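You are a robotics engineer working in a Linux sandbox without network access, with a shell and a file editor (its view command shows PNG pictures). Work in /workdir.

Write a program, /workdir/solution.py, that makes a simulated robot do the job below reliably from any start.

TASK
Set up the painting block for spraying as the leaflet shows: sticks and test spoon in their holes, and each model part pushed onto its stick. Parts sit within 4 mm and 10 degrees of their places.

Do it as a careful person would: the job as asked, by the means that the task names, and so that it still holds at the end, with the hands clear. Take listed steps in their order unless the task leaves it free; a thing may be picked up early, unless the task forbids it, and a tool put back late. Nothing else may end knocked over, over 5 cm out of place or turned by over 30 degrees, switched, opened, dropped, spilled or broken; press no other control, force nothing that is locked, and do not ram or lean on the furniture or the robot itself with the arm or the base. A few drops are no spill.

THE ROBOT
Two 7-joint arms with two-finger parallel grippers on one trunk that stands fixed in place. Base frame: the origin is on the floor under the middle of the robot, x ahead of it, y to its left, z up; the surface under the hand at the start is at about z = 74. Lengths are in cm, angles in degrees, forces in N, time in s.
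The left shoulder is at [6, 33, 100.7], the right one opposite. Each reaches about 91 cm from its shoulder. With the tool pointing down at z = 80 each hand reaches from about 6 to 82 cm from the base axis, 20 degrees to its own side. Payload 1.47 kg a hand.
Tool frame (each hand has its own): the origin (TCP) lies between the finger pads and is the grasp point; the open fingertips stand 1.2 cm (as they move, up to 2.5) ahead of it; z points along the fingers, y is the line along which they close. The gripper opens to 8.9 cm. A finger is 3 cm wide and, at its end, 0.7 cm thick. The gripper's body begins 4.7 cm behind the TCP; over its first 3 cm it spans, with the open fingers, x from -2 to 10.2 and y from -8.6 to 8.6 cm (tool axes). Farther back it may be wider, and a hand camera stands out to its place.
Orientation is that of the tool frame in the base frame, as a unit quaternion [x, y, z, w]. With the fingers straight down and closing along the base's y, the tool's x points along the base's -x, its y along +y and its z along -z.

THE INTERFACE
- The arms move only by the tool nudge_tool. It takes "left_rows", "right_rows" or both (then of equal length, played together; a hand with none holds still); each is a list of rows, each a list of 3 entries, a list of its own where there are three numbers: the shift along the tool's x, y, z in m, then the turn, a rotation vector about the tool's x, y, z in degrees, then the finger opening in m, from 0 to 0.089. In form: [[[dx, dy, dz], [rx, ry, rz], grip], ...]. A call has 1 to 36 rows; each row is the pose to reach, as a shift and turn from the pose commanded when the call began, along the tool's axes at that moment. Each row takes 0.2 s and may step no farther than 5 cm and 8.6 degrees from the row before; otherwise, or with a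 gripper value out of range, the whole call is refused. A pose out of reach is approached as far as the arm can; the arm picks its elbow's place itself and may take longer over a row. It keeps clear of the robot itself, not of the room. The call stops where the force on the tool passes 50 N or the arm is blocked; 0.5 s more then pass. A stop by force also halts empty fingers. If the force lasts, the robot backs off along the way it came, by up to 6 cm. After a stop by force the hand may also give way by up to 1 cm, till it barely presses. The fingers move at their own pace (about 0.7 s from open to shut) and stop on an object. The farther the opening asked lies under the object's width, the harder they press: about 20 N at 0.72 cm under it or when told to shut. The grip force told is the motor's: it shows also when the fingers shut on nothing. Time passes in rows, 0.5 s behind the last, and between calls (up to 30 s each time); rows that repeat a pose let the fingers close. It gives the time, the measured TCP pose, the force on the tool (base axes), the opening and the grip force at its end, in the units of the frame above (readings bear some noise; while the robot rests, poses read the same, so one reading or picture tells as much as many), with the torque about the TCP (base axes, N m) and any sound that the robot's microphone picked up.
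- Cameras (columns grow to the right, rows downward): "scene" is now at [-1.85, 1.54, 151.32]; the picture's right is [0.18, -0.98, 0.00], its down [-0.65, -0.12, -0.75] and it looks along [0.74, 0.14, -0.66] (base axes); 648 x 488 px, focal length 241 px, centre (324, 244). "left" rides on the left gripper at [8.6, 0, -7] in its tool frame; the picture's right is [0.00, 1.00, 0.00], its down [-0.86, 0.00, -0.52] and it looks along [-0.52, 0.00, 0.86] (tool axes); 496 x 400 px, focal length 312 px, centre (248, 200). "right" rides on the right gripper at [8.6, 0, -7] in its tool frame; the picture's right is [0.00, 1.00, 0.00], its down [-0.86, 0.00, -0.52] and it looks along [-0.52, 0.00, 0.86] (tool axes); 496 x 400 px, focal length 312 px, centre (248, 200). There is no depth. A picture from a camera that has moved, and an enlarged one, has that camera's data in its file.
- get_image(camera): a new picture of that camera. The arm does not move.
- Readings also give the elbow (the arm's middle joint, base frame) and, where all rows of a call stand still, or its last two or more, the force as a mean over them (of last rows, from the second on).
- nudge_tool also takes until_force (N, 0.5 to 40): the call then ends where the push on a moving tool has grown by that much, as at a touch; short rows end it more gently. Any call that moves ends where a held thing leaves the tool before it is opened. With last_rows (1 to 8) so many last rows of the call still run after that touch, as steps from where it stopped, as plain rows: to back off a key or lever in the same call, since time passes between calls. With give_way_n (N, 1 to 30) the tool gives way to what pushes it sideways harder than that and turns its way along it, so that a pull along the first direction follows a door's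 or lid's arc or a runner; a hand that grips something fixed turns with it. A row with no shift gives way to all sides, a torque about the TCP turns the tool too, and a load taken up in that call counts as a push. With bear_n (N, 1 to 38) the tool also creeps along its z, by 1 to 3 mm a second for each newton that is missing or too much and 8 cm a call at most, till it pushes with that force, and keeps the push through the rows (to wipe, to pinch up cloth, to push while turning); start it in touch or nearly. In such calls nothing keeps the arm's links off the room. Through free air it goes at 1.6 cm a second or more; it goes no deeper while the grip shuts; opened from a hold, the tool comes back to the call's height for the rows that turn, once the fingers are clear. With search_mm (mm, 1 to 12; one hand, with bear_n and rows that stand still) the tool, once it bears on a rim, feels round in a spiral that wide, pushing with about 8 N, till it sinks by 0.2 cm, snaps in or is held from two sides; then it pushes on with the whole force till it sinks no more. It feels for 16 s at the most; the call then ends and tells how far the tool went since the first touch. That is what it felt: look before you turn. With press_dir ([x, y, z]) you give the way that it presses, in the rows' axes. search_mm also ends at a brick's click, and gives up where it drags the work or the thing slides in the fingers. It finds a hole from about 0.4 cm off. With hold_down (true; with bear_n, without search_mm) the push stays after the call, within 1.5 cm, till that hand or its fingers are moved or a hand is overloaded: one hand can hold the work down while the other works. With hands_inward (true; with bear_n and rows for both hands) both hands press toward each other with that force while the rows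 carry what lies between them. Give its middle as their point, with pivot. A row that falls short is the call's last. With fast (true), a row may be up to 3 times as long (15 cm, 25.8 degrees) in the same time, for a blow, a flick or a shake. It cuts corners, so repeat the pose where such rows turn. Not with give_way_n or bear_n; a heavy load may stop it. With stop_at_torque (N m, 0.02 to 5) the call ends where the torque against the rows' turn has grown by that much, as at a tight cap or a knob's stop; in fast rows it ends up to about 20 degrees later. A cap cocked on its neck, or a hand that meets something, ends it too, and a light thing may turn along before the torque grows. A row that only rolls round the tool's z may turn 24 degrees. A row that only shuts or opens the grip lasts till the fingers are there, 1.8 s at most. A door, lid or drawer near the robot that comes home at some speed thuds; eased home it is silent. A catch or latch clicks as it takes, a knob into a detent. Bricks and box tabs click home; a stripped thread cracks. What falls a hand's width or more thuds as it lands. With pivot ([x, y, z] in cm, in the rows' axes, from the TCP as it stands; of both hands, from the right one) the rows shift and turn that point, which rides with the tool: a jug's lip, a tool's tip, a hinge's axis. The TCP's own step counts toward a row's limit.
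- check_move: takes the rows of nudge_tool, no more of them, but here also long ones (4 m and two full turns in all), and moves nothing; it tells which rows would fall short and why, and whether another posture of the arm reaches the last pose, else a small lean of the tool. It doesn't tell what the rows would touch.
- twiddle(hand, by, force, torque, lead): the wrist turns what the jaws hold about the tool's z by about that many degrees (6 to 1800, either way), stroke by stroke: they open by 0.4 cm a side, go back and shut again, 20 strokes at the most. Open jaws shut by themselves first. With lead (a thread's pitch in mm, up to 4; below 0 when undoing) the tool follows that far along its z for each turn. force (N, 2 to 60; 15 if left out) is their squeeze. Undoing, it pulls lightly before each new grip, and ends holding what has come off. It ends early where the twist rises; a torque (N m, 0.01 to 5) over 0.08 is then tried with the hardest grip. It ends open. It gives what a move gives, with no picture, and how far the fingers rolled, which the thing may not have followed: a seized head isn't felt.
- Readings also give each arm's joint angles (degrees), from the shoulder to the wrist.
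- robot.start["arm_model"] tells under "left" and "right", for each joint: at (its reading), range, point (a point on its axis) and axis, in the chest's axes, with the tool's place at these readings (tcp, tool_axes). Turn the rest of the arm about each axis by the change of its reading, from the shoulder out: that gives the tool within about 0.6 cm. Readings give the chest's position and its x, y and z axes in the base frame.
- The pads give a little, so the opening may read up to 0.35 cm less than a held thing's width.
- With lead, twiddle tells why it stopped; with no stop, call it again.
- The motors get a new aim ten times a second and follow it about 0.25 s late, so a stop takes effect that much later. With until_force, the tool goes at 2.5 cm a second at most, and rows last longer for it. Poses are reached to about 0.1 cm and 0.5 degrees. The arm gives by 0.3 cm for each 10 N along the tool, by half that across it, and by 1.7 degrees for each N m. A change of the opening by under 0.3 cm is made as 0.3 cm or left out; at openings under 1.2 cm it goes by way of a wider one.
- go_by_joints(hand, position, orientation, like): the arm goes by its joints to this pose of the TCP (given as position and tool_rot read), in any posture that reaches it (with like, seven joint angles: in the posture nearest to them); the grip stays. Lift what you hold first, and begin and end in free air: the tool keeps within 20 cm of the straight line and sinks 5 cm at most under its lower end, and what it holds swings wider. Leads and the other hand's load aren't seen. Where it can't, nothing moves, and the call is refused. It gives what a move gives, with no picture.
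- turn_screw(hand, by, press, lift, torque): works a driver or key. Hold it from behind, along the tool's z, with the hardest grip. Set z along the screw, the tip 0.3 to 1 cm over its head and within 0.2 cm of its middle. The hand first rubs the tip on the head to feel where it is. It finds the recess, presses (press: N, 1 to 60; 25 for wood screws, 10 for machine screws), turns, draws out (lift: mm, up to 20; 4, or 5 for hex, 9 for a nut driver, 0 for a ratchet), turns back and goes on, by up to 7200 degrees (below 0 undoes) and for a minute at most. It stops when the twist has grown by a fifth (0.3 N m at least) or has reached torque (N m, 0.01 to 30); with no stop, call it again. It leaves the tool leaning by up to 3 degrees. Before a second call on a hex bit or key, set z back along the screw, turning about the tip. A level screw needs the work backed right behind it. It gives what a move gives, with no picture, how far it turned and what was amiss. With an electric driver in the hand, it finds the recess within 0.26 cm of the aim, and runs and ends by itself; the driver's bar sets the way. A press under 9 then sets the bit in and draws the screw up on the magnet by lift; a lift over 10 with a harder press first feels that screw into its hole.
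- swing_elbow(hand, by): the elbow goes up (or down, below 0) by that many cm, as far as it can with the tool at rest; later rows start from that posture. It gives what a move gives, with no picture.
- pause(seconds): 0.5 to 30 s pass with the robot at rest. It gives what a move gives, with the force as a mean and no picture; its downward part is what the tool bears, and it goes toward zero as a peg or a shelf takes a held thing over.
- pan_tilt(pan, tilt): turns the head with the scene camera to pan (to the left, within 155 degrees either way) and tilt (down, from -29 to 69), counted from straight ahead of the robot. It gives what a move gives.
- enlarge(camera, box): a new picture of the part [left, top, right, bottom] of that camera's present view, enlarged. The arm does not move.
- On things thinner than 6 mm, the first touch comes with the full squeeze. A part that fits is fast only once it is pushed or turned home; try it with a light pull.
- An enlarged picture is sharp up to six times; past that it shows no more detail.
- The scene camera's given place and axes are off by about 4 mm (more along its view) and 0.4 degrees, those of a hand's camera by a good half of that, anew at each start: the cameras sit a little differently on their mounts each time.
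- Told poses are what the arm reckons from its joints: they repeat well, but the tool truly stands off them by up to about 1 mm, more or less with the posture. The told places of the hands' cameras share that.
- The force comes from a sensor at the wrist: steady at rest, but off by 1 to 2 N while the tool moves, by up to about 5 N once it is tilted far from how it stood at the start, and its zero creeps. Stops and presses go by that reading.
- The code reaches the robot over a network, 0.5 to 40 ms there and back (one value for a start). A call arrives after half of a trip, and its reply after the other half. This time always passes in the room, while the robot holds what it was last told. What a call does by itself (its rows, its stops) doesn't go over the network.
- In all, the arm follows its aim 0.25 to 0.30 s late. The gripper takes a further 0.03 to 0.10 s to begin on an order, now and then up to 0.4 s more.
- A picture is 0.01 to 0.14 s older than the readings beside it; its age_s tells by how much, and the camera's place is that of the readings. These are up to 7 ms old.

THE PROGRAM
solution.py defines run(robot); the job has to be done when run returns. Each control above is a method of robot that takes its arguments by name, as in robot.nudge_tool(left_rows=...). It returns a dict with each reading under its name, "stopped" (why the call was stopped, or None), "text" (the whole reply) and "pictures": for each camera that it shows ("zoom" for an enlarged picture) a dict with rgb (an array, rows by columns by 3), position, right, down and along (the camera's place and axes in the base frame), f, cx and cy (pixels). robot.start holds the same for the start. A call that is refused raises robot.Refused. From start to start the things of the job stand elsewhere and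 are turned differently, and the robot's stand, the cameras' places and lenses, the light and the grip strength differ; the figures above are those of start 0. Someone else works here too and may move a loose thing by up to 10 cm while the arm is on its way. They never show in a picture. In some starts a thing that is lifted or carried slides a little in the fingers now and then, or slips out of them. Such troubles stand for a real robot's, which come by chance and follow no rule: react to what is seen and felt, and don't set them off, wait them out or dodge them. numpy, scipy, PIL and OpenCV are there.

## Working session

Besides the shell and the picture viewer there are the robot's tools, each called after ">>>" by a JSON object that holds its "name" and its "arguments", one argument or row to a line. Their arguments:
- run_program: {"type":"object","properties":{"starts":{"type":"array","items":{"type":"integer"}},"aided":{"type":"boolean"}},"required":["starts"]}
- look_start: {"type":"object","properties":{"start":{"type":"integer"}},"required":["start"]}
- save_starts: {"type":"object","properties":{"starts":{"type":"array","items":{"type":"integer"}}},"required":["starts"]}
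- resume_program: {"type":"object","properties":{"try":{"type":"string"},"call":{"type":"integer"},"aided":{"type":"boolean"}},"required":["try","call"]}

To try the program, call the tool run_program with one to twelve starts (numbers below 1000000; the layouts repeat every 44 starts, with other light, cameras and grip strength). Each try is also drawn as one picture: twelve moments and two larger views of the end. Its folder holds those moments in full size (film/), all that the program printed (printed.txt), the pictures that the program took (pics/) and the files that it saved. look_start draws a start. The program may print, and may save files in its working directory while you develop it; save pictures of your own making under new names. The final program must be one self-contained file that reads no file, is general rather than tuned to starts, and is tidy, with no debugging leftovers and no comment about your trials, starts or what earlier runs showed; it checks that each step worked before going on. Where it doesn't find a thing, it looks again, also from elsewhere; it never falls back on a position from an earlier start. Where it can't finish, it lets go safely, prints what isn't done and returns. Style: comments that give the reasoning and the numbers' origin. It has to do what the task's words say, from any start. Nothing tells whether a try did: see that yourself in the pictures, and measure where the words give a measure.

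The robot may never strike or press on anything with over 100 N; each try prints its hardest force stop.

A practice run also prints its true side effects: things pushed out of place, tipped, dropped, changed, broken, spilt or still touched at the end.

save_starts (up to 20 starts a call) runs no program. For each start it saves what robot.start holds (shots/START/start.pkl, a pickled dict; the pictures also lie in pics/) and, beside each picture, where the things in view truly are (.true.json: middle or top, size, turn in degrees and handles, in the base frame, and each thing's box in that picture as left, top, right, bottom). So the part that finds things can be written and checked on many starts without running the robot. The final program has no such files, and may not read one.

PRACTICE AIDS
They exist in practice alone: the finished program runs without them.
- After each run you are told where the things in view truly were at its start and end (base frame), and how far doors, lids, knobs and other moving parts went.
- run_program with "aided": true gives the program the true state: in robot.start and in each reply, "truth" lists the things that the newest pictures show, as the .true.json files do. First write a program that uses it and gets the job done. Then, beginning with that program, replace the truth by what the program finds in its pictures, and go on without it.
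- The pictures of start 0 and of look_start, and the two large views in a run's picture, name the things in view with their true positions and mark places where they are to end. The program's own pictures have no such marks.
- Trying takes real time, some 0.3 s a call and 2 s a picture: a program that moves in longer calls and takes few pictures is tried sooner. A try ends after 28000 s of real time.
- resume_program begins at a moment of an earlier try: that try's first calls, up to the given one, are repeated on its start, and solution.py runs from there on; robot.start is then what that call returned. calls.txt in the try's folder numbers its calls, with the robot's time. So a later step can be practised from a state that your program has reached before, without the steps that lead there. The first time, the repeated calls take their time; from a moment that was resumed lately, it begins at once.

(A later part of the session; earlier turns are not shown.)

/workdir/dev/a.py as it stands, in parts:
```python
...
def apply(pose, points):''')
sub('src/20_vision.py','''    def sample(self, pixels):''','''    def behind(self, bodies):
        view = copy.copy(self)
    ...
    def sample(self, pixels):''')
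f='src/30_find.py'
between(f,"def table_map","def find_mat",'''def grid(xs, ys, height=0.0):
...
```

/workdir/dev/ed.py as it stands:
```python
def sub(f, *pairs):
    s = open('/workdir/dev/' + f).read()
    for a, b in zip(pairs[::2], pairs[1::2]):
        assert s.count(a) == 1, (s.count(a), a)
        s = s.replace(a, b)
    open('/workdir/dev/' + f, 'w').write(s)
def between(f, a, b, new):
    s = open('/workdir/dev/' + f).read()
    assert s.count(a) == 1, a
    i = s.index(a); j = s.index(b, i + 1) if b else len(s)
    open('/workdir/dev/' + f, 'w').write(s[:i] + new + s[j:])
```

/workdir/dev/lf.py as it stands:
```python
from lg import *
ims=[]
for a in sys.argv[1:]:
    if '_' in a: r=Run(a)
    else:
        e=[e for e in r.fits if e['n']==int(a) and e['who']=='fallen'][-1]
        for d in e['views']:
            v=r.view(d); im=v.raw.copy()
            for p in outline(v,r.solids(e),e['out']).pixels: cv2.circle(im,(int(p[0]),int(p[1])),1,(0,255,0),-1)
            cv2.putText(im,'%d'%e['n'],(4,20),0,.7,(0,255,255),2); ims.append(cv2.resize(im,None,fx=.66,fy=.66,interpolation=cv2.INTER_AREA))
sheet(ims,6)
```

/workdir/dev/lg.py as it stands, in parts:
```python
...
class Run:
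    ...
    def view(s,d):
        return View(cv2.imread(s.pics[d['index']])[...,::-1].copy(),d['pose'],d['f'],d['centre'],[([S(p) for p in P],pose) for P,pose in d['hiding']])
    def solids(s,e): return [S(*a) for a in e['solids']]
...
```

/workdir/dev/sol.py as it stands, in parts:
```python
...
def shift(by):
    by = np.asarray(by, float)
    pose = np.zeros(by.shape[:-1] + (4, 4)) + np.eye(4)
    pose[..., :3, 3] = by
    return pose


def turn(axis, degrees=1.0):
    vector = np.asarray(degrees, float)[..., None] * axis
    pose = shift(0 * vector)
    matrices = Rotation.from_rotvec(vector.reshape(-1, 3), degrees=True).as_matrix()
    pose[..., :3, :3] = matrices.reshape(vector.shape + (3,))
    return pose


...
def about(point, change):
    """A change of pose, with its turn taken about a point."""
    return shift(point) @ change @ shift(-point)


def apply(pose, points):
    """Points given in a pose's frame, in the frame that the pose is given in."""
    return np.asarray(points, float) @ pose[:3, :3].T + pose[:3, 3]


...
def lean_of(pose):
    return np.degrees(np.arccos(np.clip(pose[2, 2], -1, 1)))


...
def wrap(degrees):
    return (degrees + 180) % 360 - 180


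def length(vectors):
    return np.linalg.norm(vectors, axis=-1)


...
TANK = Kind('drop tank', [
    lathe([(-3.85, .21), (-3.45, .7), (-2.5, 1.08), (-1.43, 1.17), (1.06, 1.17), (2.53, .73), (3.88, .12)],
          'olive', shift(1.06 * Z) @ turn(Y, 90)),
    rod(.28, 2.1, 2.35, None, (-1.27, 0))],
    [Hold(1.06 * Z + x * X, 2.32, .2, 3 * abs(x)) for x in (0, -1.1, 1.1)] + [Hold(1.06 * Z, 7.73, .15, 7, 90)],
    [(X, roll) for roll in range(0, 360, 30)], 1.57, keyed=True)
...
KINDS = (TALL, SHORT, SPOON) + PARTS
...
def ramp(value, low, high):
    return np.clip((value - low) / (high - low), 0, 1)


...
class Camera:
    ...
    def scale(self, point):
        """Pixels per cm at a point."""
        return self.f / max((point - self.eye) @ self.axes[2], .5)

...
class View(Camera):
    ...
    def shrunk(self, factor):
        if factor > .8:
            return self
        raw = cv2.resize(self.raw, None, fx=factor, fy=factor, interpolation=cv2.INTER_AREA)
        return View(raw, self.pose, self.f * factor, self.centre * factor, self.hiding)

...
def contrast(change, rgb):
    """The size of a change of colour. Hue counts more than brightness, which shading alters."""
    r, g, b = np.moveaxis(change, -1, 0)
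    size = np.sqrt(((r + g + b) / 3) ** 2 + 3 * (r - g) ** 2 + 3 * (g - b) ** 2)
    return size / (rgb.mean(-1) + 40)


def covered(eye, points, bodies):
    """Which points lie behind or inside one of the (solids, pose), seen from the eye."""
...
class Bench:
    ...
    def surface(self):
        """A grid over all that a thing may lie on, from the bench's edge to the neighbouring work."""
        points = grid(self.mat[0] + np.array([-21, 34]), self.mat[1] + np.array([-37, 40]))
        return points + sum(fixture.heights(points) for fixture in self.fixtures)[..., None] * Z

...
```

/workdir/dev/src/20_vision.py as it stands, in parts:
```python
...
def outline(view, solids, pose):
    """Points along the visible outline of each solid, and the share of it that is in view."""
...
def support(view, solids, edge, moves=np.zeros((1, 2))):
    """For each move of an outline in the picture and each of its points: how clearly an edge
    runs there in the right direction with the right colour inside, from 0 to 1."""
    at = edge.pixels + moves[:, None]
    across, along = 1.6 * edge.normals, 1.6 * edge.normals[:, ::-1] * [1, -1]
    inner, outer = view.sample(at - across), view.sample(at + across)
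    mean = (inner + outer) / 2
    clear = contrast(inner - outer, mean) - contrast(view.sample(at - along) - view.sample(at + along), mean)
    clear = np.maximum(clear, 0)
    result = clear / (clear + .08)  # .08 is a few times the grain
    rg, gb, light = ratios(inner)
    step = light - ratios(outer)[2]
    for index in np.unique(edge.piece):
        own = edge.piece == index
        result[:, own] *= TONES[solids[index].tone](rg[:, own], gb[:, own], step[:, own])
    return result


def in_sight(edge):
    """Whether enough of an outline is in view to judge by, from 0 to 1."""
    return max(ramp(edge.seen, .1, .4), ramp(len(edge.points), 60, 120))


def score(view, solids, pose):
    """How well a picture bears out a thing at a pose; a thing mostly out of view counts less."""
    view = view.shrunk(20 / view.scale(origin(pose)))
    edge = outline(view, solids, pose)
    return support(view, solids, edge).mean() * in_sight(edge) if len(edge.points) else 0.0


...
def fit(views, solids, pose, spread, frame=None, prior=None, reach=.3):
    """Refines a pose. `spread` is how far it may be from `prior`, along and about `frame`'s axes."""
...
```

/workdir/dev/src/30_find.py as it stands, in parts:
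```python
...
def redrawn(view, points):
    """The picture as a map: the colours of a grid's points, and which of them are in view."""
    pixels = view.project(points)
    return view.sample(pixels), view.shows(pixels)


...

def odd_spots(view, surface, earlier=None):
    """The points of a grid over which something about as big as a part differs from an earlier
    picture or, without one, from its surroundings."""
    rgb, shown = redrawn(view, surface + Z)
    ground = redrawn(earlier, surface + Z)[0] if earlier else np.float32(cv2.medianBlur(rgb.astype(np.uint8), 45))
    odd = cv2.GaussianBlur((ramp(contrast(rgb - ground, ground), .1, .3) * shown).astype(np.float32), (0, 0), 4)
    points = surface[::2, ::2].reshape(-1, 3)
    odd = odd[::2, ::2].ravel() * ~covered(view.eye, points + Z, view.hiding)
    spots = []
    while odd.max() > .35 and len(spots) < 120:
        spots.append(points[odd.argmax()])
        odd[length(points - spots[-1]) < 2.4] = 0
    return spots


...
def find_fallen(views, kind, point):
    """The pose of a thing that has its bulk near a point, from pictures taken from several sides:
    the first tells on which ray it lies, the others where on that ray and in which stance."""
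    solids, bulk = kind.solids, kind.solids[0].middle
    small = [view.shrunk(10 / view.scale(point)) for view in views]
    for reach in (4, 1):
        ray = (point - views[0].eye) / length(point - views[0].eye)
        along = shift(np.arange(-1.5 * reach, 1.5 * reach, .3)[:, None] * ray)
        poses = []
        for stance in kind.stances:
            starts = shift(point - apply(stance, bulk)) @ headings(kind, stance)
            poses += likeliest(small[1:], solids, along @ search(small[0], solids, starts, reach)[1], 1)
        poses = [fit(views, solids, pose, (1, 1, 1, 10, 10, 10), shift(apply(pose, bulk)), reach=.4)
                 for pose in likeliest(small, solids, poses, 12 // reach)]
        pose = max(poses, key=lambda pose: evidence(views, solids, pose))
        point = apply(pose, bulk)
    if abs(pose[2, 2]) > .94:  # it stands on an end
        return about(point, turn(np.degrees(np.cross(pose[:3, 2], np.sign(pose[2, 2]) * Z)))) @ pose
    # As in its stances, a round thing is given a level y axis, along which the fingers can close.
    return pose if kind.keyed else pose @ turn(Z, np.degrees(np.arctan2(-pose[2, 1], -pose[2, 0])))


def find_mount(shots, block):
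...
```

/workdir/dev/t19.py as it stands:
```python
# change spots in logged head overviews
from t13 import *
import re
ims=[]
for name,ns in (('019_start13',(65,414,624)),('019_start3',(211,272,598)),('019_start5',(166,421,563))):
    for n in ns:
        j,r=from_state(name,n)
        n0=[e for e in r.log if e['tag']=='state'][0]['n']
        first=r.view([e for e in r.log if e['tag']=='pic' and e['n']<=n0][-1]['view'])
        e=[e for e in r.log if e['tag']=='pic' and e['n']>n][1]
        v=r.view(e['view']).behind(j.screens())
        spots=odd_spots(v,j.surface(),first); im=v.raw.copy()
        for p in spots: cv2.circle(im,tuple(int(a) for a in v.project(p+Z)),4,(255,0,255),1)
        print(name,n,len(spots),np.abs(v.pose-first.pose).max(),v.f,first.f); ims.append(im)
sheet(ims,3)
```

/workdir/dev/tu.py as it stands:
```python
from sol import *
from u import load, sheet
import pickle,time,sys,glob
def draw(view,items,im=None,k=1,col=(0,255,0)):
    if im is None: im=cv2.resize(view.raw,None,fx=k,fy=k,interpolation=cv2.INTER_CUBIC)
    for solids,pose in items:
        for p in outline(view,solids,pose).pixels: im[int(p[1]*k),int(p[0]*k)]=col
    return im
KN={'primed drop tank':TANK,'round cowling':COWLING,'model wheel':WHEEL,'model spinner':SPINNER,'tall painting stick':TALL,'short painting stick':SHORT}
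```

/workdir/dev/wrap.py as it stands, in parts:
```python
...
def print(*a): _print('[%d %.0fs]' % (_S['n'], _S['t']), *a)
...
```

View /tmp/m.png

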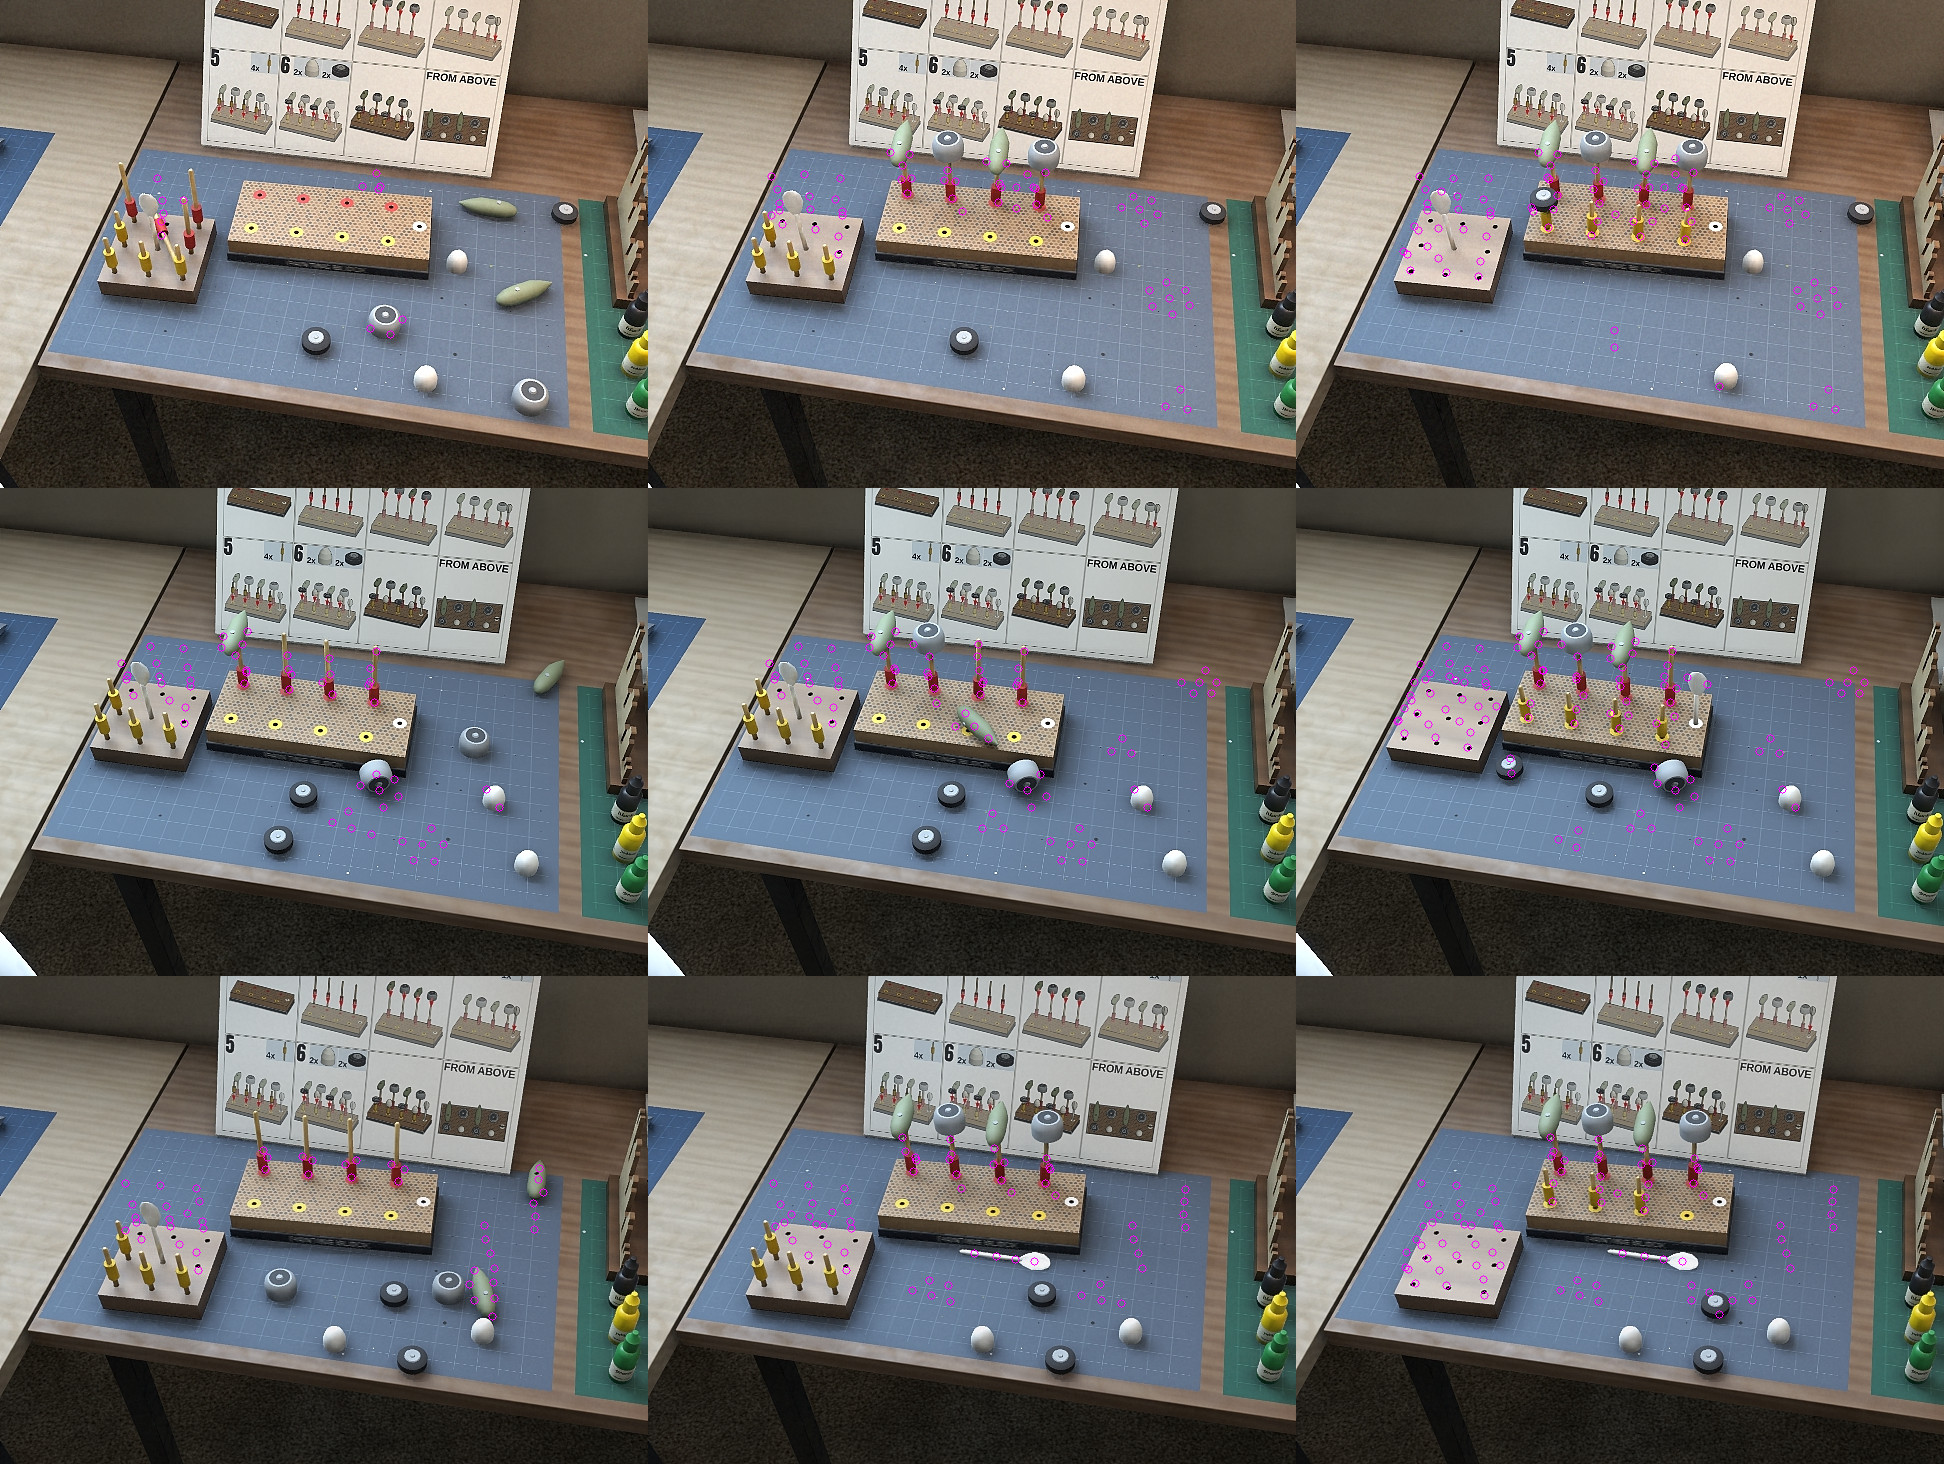

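```bash
cd /workdir/dev && python3 - <<'E'
from ed import *
between('src/30_find.py','def odd_spots(','    spots = []','''def odd_spots(view, surface, earlier=None):
    """The points of a grid over which something unknown, about as big as a part, differs from its
    surroundings and from an earlier picture."""
    rgb, shown = redrawn(view, surface + Z)
    odd = np.float32(shown & ~covered(view.eye, (surface + Z).reshape(-1, 3), view.hiding).reshape(shown.shape))
    grounds = [np.float32(cv2.medianBlur(rgb.astype(np.uint8), 45))]
    if earlier:
        grounds.append(redrawn(earlier, surface + Z)[0])
    for ground in grounds:
        odd *= ramp(contrast(rgb - ground, ground), .1, .3)
    points, odd = surface[::2, ::2].reshape(-1, 3), cv2.GaussianBlur(odd, (0, 0), 4)[::2, ::2].ravel()
''')
sub('src/30_find.py','while odd.max() > .35 and','while odd.max() > .25 and')
E
./build.sh; OMP_NUM_THREADS=1 python3 t19.py; cat t15.py; cat t7.py | head -60
```

```text
019_start13 65 8 0.0 774.5 774.5
019_start13 414 16 9.999996164666847e-05 774.5 774.5
019_start13 624 23 0.0 774.5 774.5
019_start3 211 16 0.0 776.4 776.4
019_start3 272 20 0.0 776.4 776.4
019_start3 598 28 0.0 776.4 776.4
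019_start5 166 15 0.0 836.6 836.6
019_start5 421 13 0.0 836.6 836.6
019_start5 563 19 0.0 836.6 836.6
from t13 import *
ims=[]
for name in sys.argv[1:]:
    r=Run(name); n=[e for e in r.log if e['tag']=='state'][0]['n']; j,r=from_state(name,n)
    e=[e for e in r.log if e['tag']=='pic' and e['n']<=n][-1]; j.things=[t for t in j.things if j.slot_of(t)]
    view=r.view(e['view']).behind(j.screens())
    spots=[s for s in odd_spots(view,j.surface()) if s[2]<TABLE+1]; print(name,len(spots),j.mat)
    im=cv2.resize(view.raw,None,fx=2,fy=2)
    for s in spots: cv2.circle(im,tuple((2*view.project(s+Z)).astype(int)),3,(255,0,255),-1)
    for k in PARTS:
        f=find_loose(view,spots,k,k.stances[:1]); u=[]
        for v,p in f:
            if all(length(origin(p)-origin(q))>1 for _,q in u): u.append((v,p))
        print(' ',k.name,[('%.2f'%v,*np.round(origin(p)[:2],1).tolist()) for v,p in u[:5]])
        draw(view,[(k.solids,p) for v,p in u[:2]],im,2)
    ims.append(im)
sheet(ims[-1:],1)
from tu import *
import json
class R: Refused=KeyError
def truth(s):
    out={}
    for f in glob.glob(f'../shots/{s}/pics/*.true.json'):
        j=json.load(open(f))
        for t in (j if isinstance(j,list) else j.get('things',[])): out[(t['name'],tuple(t['centre']))]=t
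    o=[]
    for t in out.values():
        if all(length(np.array(t['centre'])-u['centre'])>1 for u in o): o.append(t)
    return o
class Dry(Job):
    def prepare(s): pass
    def survey(s): pass
    def seek(s): pass
    def inspect(s,*a): raise StopIteration
    def take_turn(s,arm):
        for a in s.arms: a.parked=a is not arm
    def carry(s,p):
        k=p.thing.kind; s.take_turn(p.arm); pose=p.place@inverse(p.pick)@p.thing.pose; s.take_out(p.thing); slot=s.slot_at(k,pose)
        s.out.append('%s%s%s:%.0f%s%.0f%s'%('' if slot in s.block.slots else 'RELAY-',k.name[:2],str(slot)[-1] if slot else '@%.0f'%lean_of(pose),p.cost,p.arm.side[0],np.degrees(np.arcsin(-p.pick[2,0])),'h%d'%[h is p.hold for h in k.holds].index(True) if p.hold is not k.holds[0] else ''))
        if lean_of(pose)<30: pose=upright(*origin(pose)[:2],pose[2,3] if slot else TABLE,yaw_of(pose))
        p.thing.pose=pose
        if not stands(pose) and not k.keyed and not k.on_end(pose): p.thing.pose=pose @ turn(Z, np.degrees(np.arctan2(-pose[2, 1], -pose[2, 0])))
        if slot: slot.thing=p.thing
def make(s):
    r=R(); r.start=pickle.load(open(f'../shots/{s}/start.pkl','rb')); j=Dry(r); j.out=[]
    tr=truth(s); full=View.of(r.start['pictures']['scene']); j.mat=find_mat(full)
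    tb=[x for x in tr if x['name']=='painting block']; st=[x for x in tr if 'stick' in x['name']]
    if j.mat is None or not tb: return None
    j.leaflet=find_leaflet(full,j.mat); j.block.move(upright(*tb[0]['centre'][:2],TABLE,tb[0]['yaw']))
    j.stand.move(upright(*np.mean([x['centre'][:2] for x in st],0),TABLE,st[0]['yaw']))
    j.things+=[Thing(KN[t['name']],upright(*t['centre'][:2],TABLE,t['yaw'])) for t in tr if t['name'] in KN and 'stick' not in t['name']]
    return j
if __name__=='__main__':
  for s in map(int,sys.argv[1:]):
    j=make(s); t0=time.time()
    try: j and j.work()
    except StopIteration: pass
    if j: print(s,*j.out,'t%.0f'%(time.time()-t0),flush=True)
```

View /tmp/m.png

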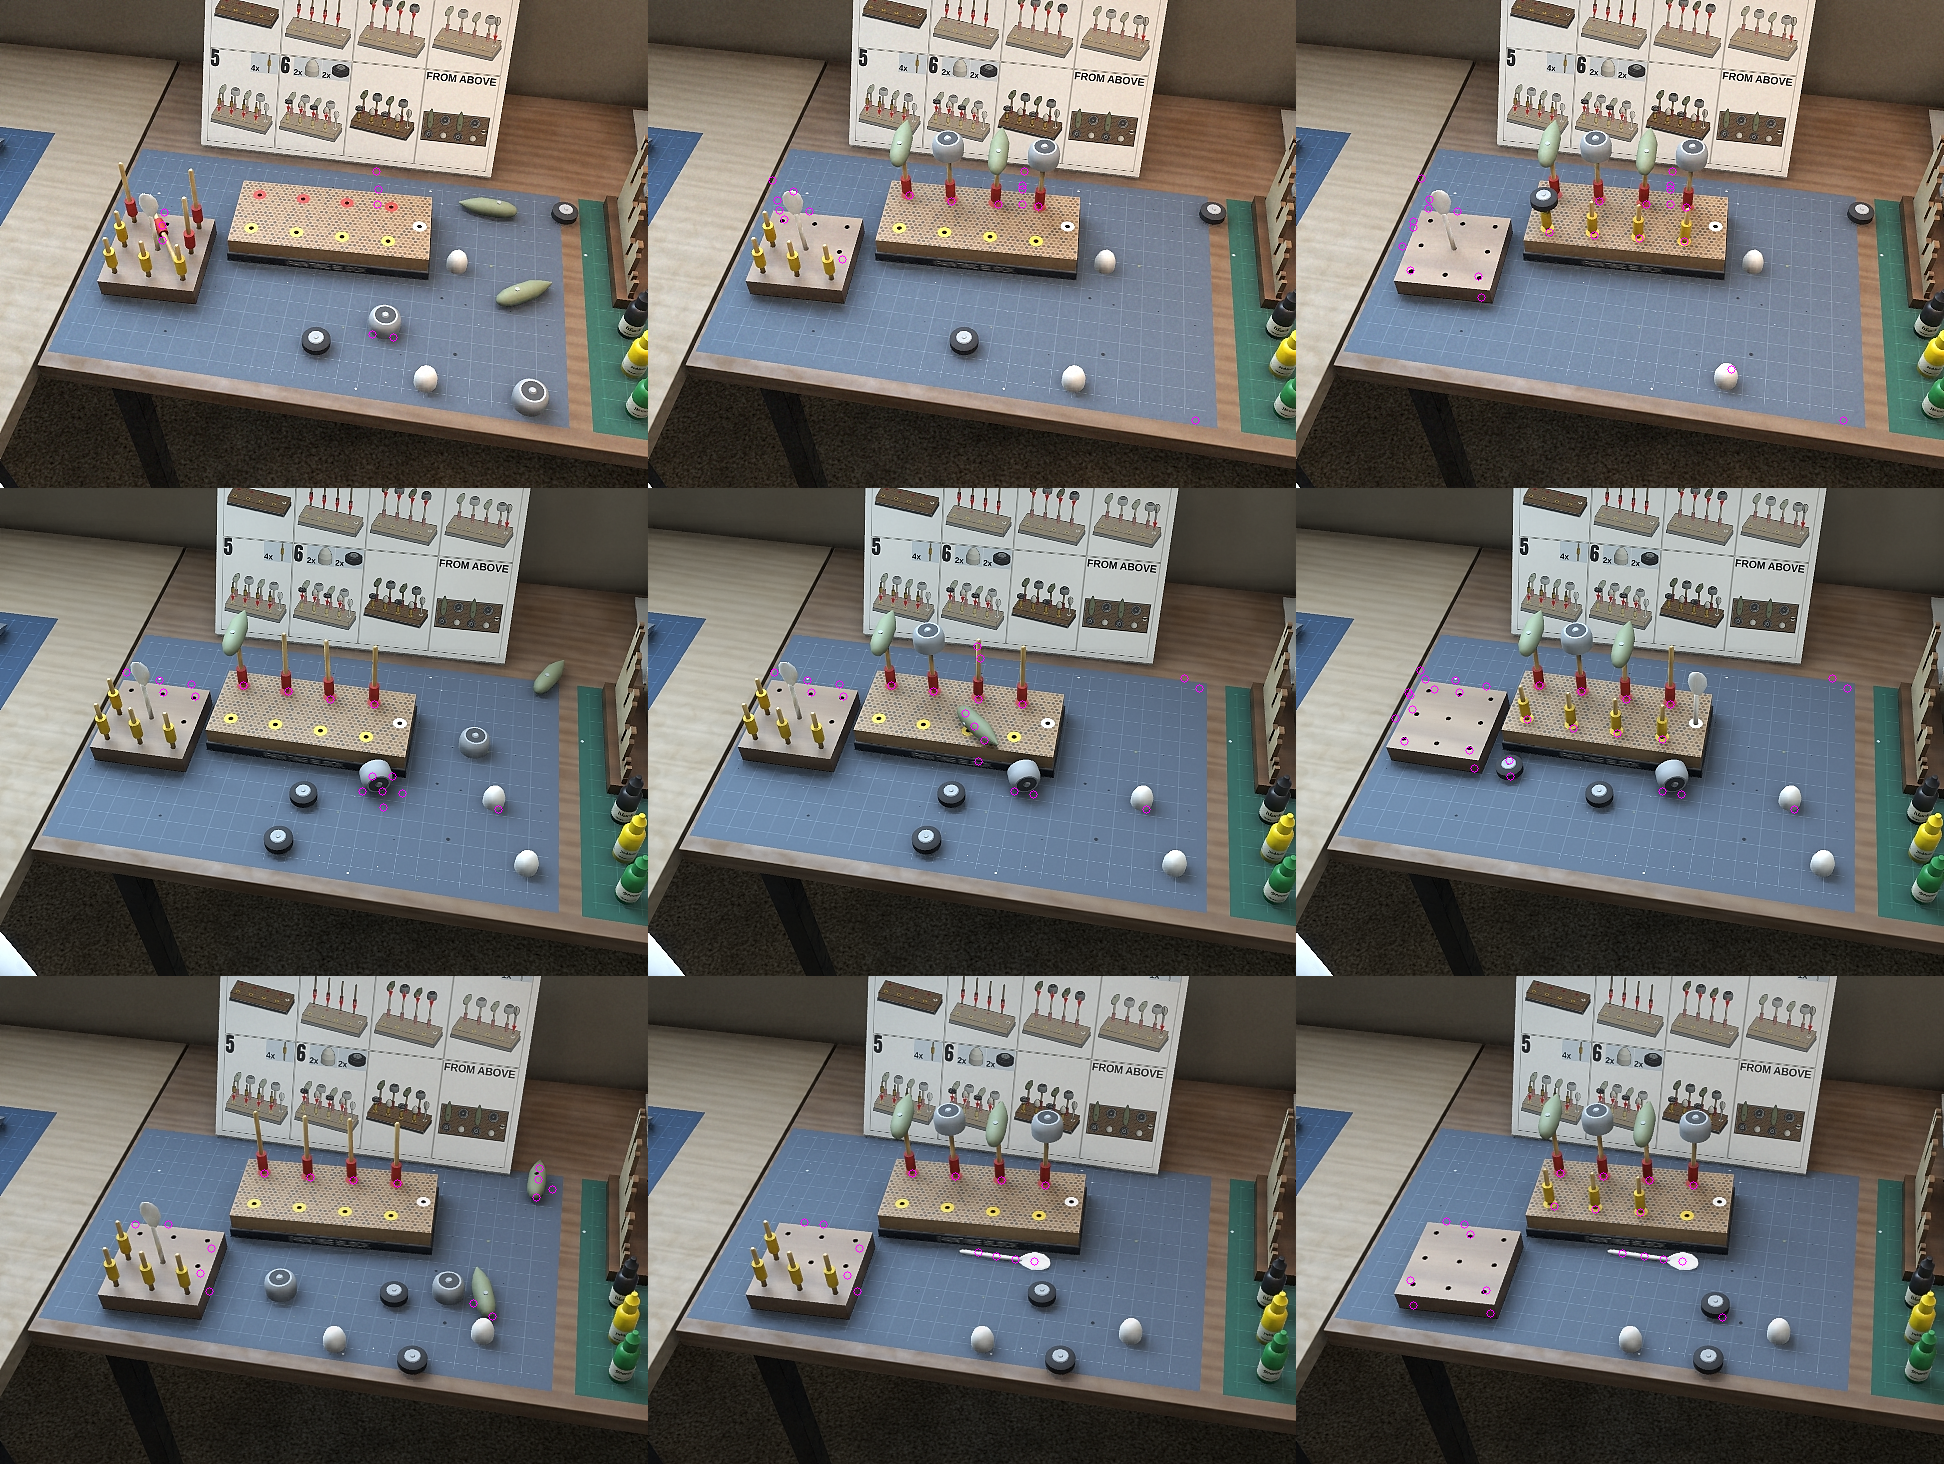

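```bash
cd /workdir/dev && OMP_NUM_THREADS=1 python3 lf.py 019_start5 177 203 226 250 019_start0 222 246
```

```text
(no output)
```

View /tmp/m.png

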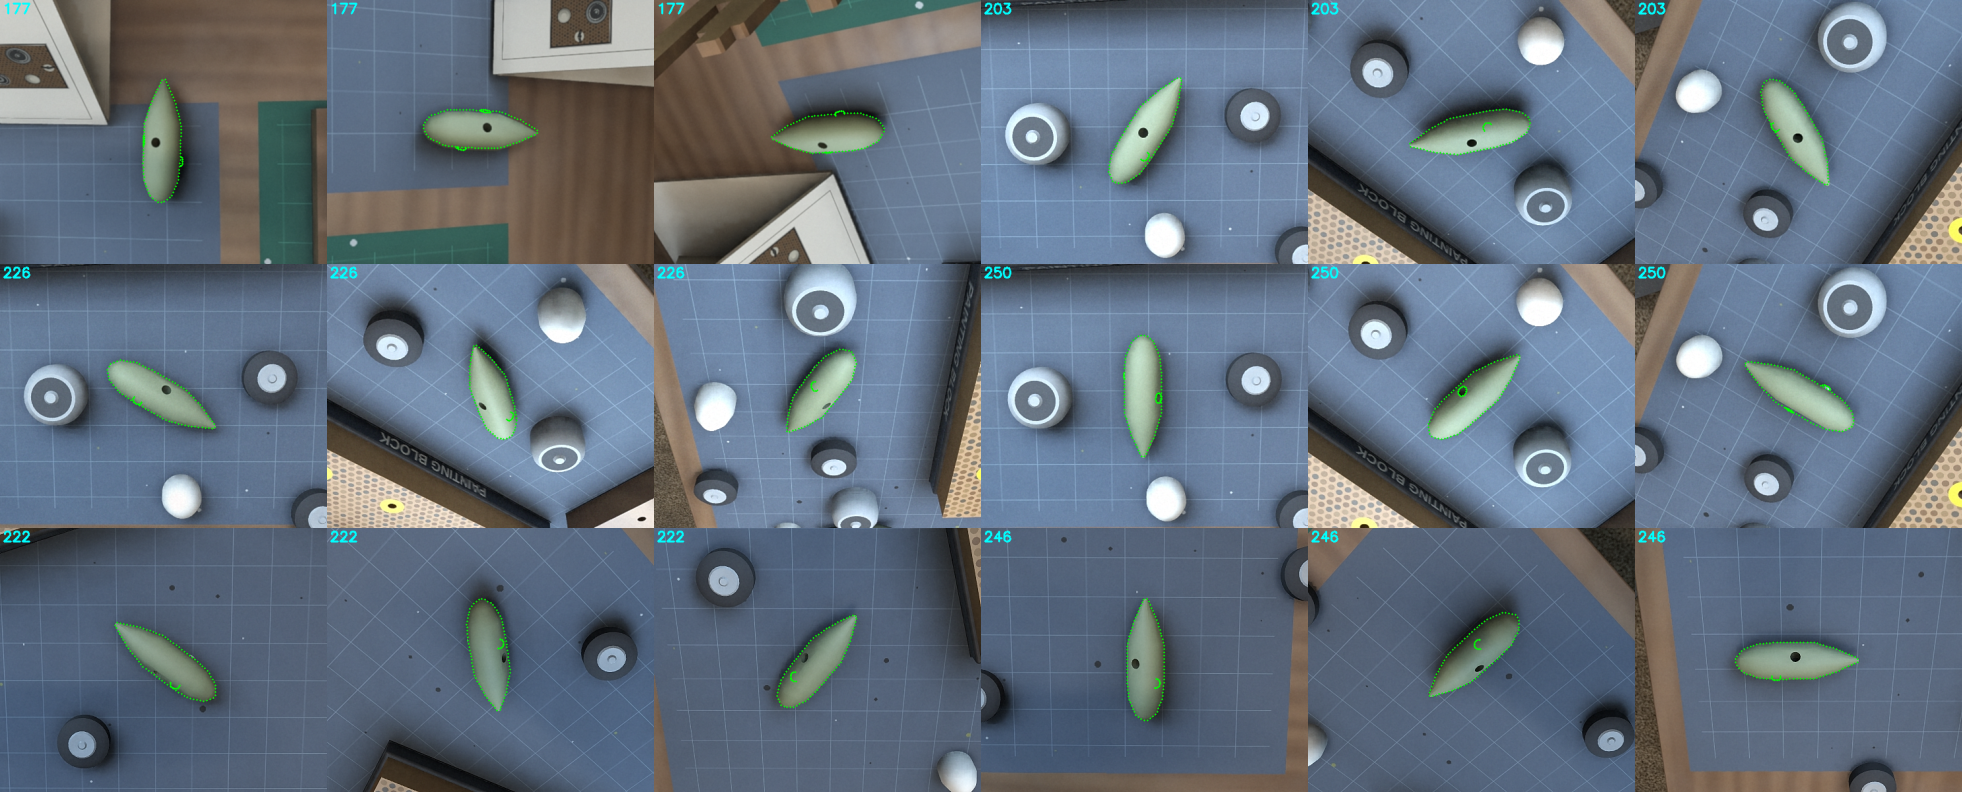

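```bash
cd /workdir/dev && python3 - <<'E'
from ed import *
sub('src/30_find.py','''        point = apply(pose, bulk)
    if abs''','''        point = apply(pose, bulk)
    # Only the small pieces tell a stick's ends apart, and how a tank has rolled.
    variants = pose @ about(bulk, turn(X, np.arange(0, 360, 5 if kind is TANK else 180)))
    pose = max(variants, key=lambda pose: sum(
        (support(view, solids, outline(view, solids, pose)) - .3).sum() for view in views))
    pose = fit(views, solids, pose, (.3, .3, .3, 4, 4, 4), shift(point))
    if abs''')
sub('src/20_vision.py','''    at = edge.pixels + moves[:, None]
''','''    if not len(edge.points):
        return np.zeros((len(moves), 1))
    at = edge.pixels + moves[:, None]
''','''    return support(view, solids, edge).mean() * in_sight(edge) if len(edge.points) else 0.0''','''    return support(view, solids, edge).mean() * in_sight(edge)''')
E
./build.sh; cat > t20.py <<'E'
# rerun find_fallen on logged examinations
from lg import *
KB={k.name:k for k in KINDS}
NM={'tall stick': 'tall', 'short stick': 'short', 'test spoon': 'spoon', 'drop tank': 'tank', 'cowling': 'cowling', 'wheel': 'wheel', 'spinner': 'spinner'}
for a in sys.argv[1:]:
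    if '_' in a: r=Run(a); name=a; continue
    e=[e for e in r.fits if e['n']==int(a) and e['who']=='fallen'][-1]
    k=KB[e['kind']]; vs=[r.view(d) for d in e['views']]; t0=time.time(); p=find_fallen(vs,k,e['point'])
    c=apply(p,{'cowling': 1.15, 'wheel': .75, 'drop tank': 1.1}.get(k.name,k.height/2)*Z); ts=[t for t in e['truth'] if NM[k.name] in t['name']]
    t=min(ts,key=lambda t:length(c-t['centre'])) if ts else None
    print(name,a,k.name,'lean %.0f'%lean_of(p),t and (t['tilt'],np.round(c-t['centre'],2)),np.round([score(v,k.solids,p) for v in vs],2),'t %.0f'%(time.time()-t0),flush=True)
E
(OMP_NUM_THREADS=1 python3 t20.py 019_start5 152 177 203 226 250 279 328 433 019_start13 75 176 355 582 634 > /tmp/a.txt & OMP_NUM_THREADS=1 python3 t20.py 019_start0 55 222 246 271 297 321 424 494 019_start3 221 282 308 331 609 693 > /tmp/b.txt; wait); cat /tmp/a.txt /tmp/b.txt
```

```text
019_start5 152 drop tank lean 0 (0, array([-0.05, -0.01, -0.15])) [0.6  0.79 0.79] t 25
019_start5 177 drop tank lean 106 (167, array([-0.11, -0.04,  0.07])) [0.67 0.4  0.65] t 24
019_start5 203 drop tank lean 180 (167, array([0.14, 0.02, 0.06])) [0.65 0.71 0.54] t 24
019_start5 226 drop tank lean 148 (141, array([ 0.14,  0.03, -0.01])) [0.82 0.76 0.56] t 22
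019_start5 250 drop tank lean 124 (116, array([ 0.16, -0.06,  0.15])) [0.65 0.77 0.47] t 24
019_start5 279 drop tank lean 0 (0, array([-0.06, -0.03, -0.04])) [0.76 0.8  0.63] t 25
019_start5 328 cowling lean 0 (0, array([-2.45, 22.52,  0.13])) [0.79 0.71 0.73] t 5
019_start5 433 test spoon lean 90 None [0.86 0.87 0.81] t 102
019_start13 75 tall stick lean 90 (90, array([ 0.1 ,  0.  , -0.07])) [0.81 0.8  0.73] t 49
019_start13 176 tall stick lean 90 (90, array([ 0.09, -0.02,  0.07])) [0.85 0.81 0.82] t 57
019_start13 355 cowling lean 0 (1, array([ -6.72, -10.87,  -8.17])) [0.81 0.78 0.77] t 4
019_start13 582 wheel lean 0 (0, array([0.08, 0.02, 0.12])) [0.64 0.79 0.76] t 3
019_start13 634 spinner lean 0 (0, array([-0.03, -0.01,  0.02])) [0.83 0.59 0.69] t 4
019_start0 55 tall stick lean 90 (90, array([ 0.02,  0.19, -0.06])) [0.86 0.83 0.82] t 62
019_start0 222 drop tank lean 125 (116, array([-0.04,  0.11, -0.05])) [0.59 0.6  0.76] t 20
019_start0 246 drop tank lean 147 (141, array([-0.01,  0.15, -0.08])) [0.82 0.64 0.82] t 22
019_start0 271 drop tank lean 125 (116, array([ 0.05,  0.18, -0.07])) [0.69 0.53 0.8 ] t 25
019_start0 297 drop tank lean 65 (64, array([-0.02,  0.06, -0.05])) [0.81 0.49 0.78] t 23
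019_start0 321 drop tank lean 0 (0, array([ 0.02,  0.17, -0.12])) [0.8  0.68 0.75] t 19
019_start0 424 cowling lean 0 (0, array([ 0.04,  0.13, -0.02])) [0.8  0.64 0.83] t 5
019_start0 494 short stick lean 91 (90, array([-0.01,  0.12, -0.13])) [0.75 0.77 0.74] t 51
019_start3 221 cowling lean 88 (88, array([-0.01, -0.12, -0.06])) [0.7  0.8  0.54] t 5
019_start3 282 drop tank lean 89 (90, array([ 0.07, -0.15, -0.07])) [0.5  0.51 0.69] t 22
019_start3 308 drop tank lean 0 (0, array([ 0.03, -0.02, -0.02])) [0.8  0.78 0.76] t 21
019_start3 331 drop tank lean 0 (0, array([-0.02, -0.11, -0.05])) [0.8  0.8  0.81] t 22
019_start3 609 wheel lean 0 (0, array([ 0.04, -0.07,  0.03])) [0.49 0.57 0.62] t 3
019_start3 693 spinner lean 0 (2, array([-0.04, -0.12, -0.01])) [0.68 0.57 0.8 ] t 4
```

```bash
cd /workdir/dev && cat > t21.py <<'E'
from lg import *
k=TANK; bulk=k.solids[0].middle
for name in ('019_start5','019_start0','019_start3'):
    r=Run(name)
    for e in r.fits:
        if e['who']=='fallen' and e['kind']==k.name:
            vs=[r.view(d) for d in e['views']]; p=e['out']; c=apply(p,1.1*Z)
            t=min([t for t in e['truth'] if 'tank' in t['name']],key=lambda t:length(c-t['centre'])); out=[]
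            for det in (10,14,99):
                ws=[v.shrunk(det/v.scale(c)) for v in vs]
                var=p@about(bulk,turn(X,np.arange(0,360,5)))
                s=np.array([sum((support(v,k.solids,outline(v,k.solids,q))-.3).sum() for v in ws) for q in var]); i=s.argmax()
                far=np.abs(wrap(5*(np.arange(72)-i)))>25
                out.append('%3.0f (+%.1f)'%(lean_of(var[i]),s[i]-s[far].max()))
            print(name,e['n'],t['tilt'],*out)
E
OMP_NUM_THREADS=1 python3 t21.py
```

```text
019_start5 152 0   0 (+8.9)   0 (+11.6)   0 (+17.5)
019_start5 177 167 176 (+5.2) 101 (+0.9) 106 (+2.3)
019_start5 203 167 171 (+26.0) 171 (+30.5) 171 (+25.8)
019_start5 226 141 147 (+9.2) 147 (+11.3) 147 (+12.5)
019_start5 250 116 124 (+8.6) 129 (+13.5) 124 (+16.7)
019_start5 279 0   0 (+9.5)   0 (+11.8)   0 (+17.4)
019_start0 222 116 126 (+3.6) 131 (+5.1) 126 (+5.1)
019_start0 246 141 150 (+21.8) 150 (+26.0) 145 (+26.7)
019_start0 271 116 126 (+9.9) 126 (+18.5) 126 (+21.7)
019_start0 297 64  65 (+9.0)  65 (+10.2)  65 (+17.5)
019_start0 321 0   0 (+9.2)   0 (+11.7)   0 (+19.7)
019_start3 282 90  84 (+4.8)  84 (+8.1)  89 (+8.4)
019_start3 308 0   0 (+7.3)   0 (+11.5)   0 (+19.2)
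019_start3 331 0   0 (+9.1)   0 (+11.7)   0 (+19.8)
```

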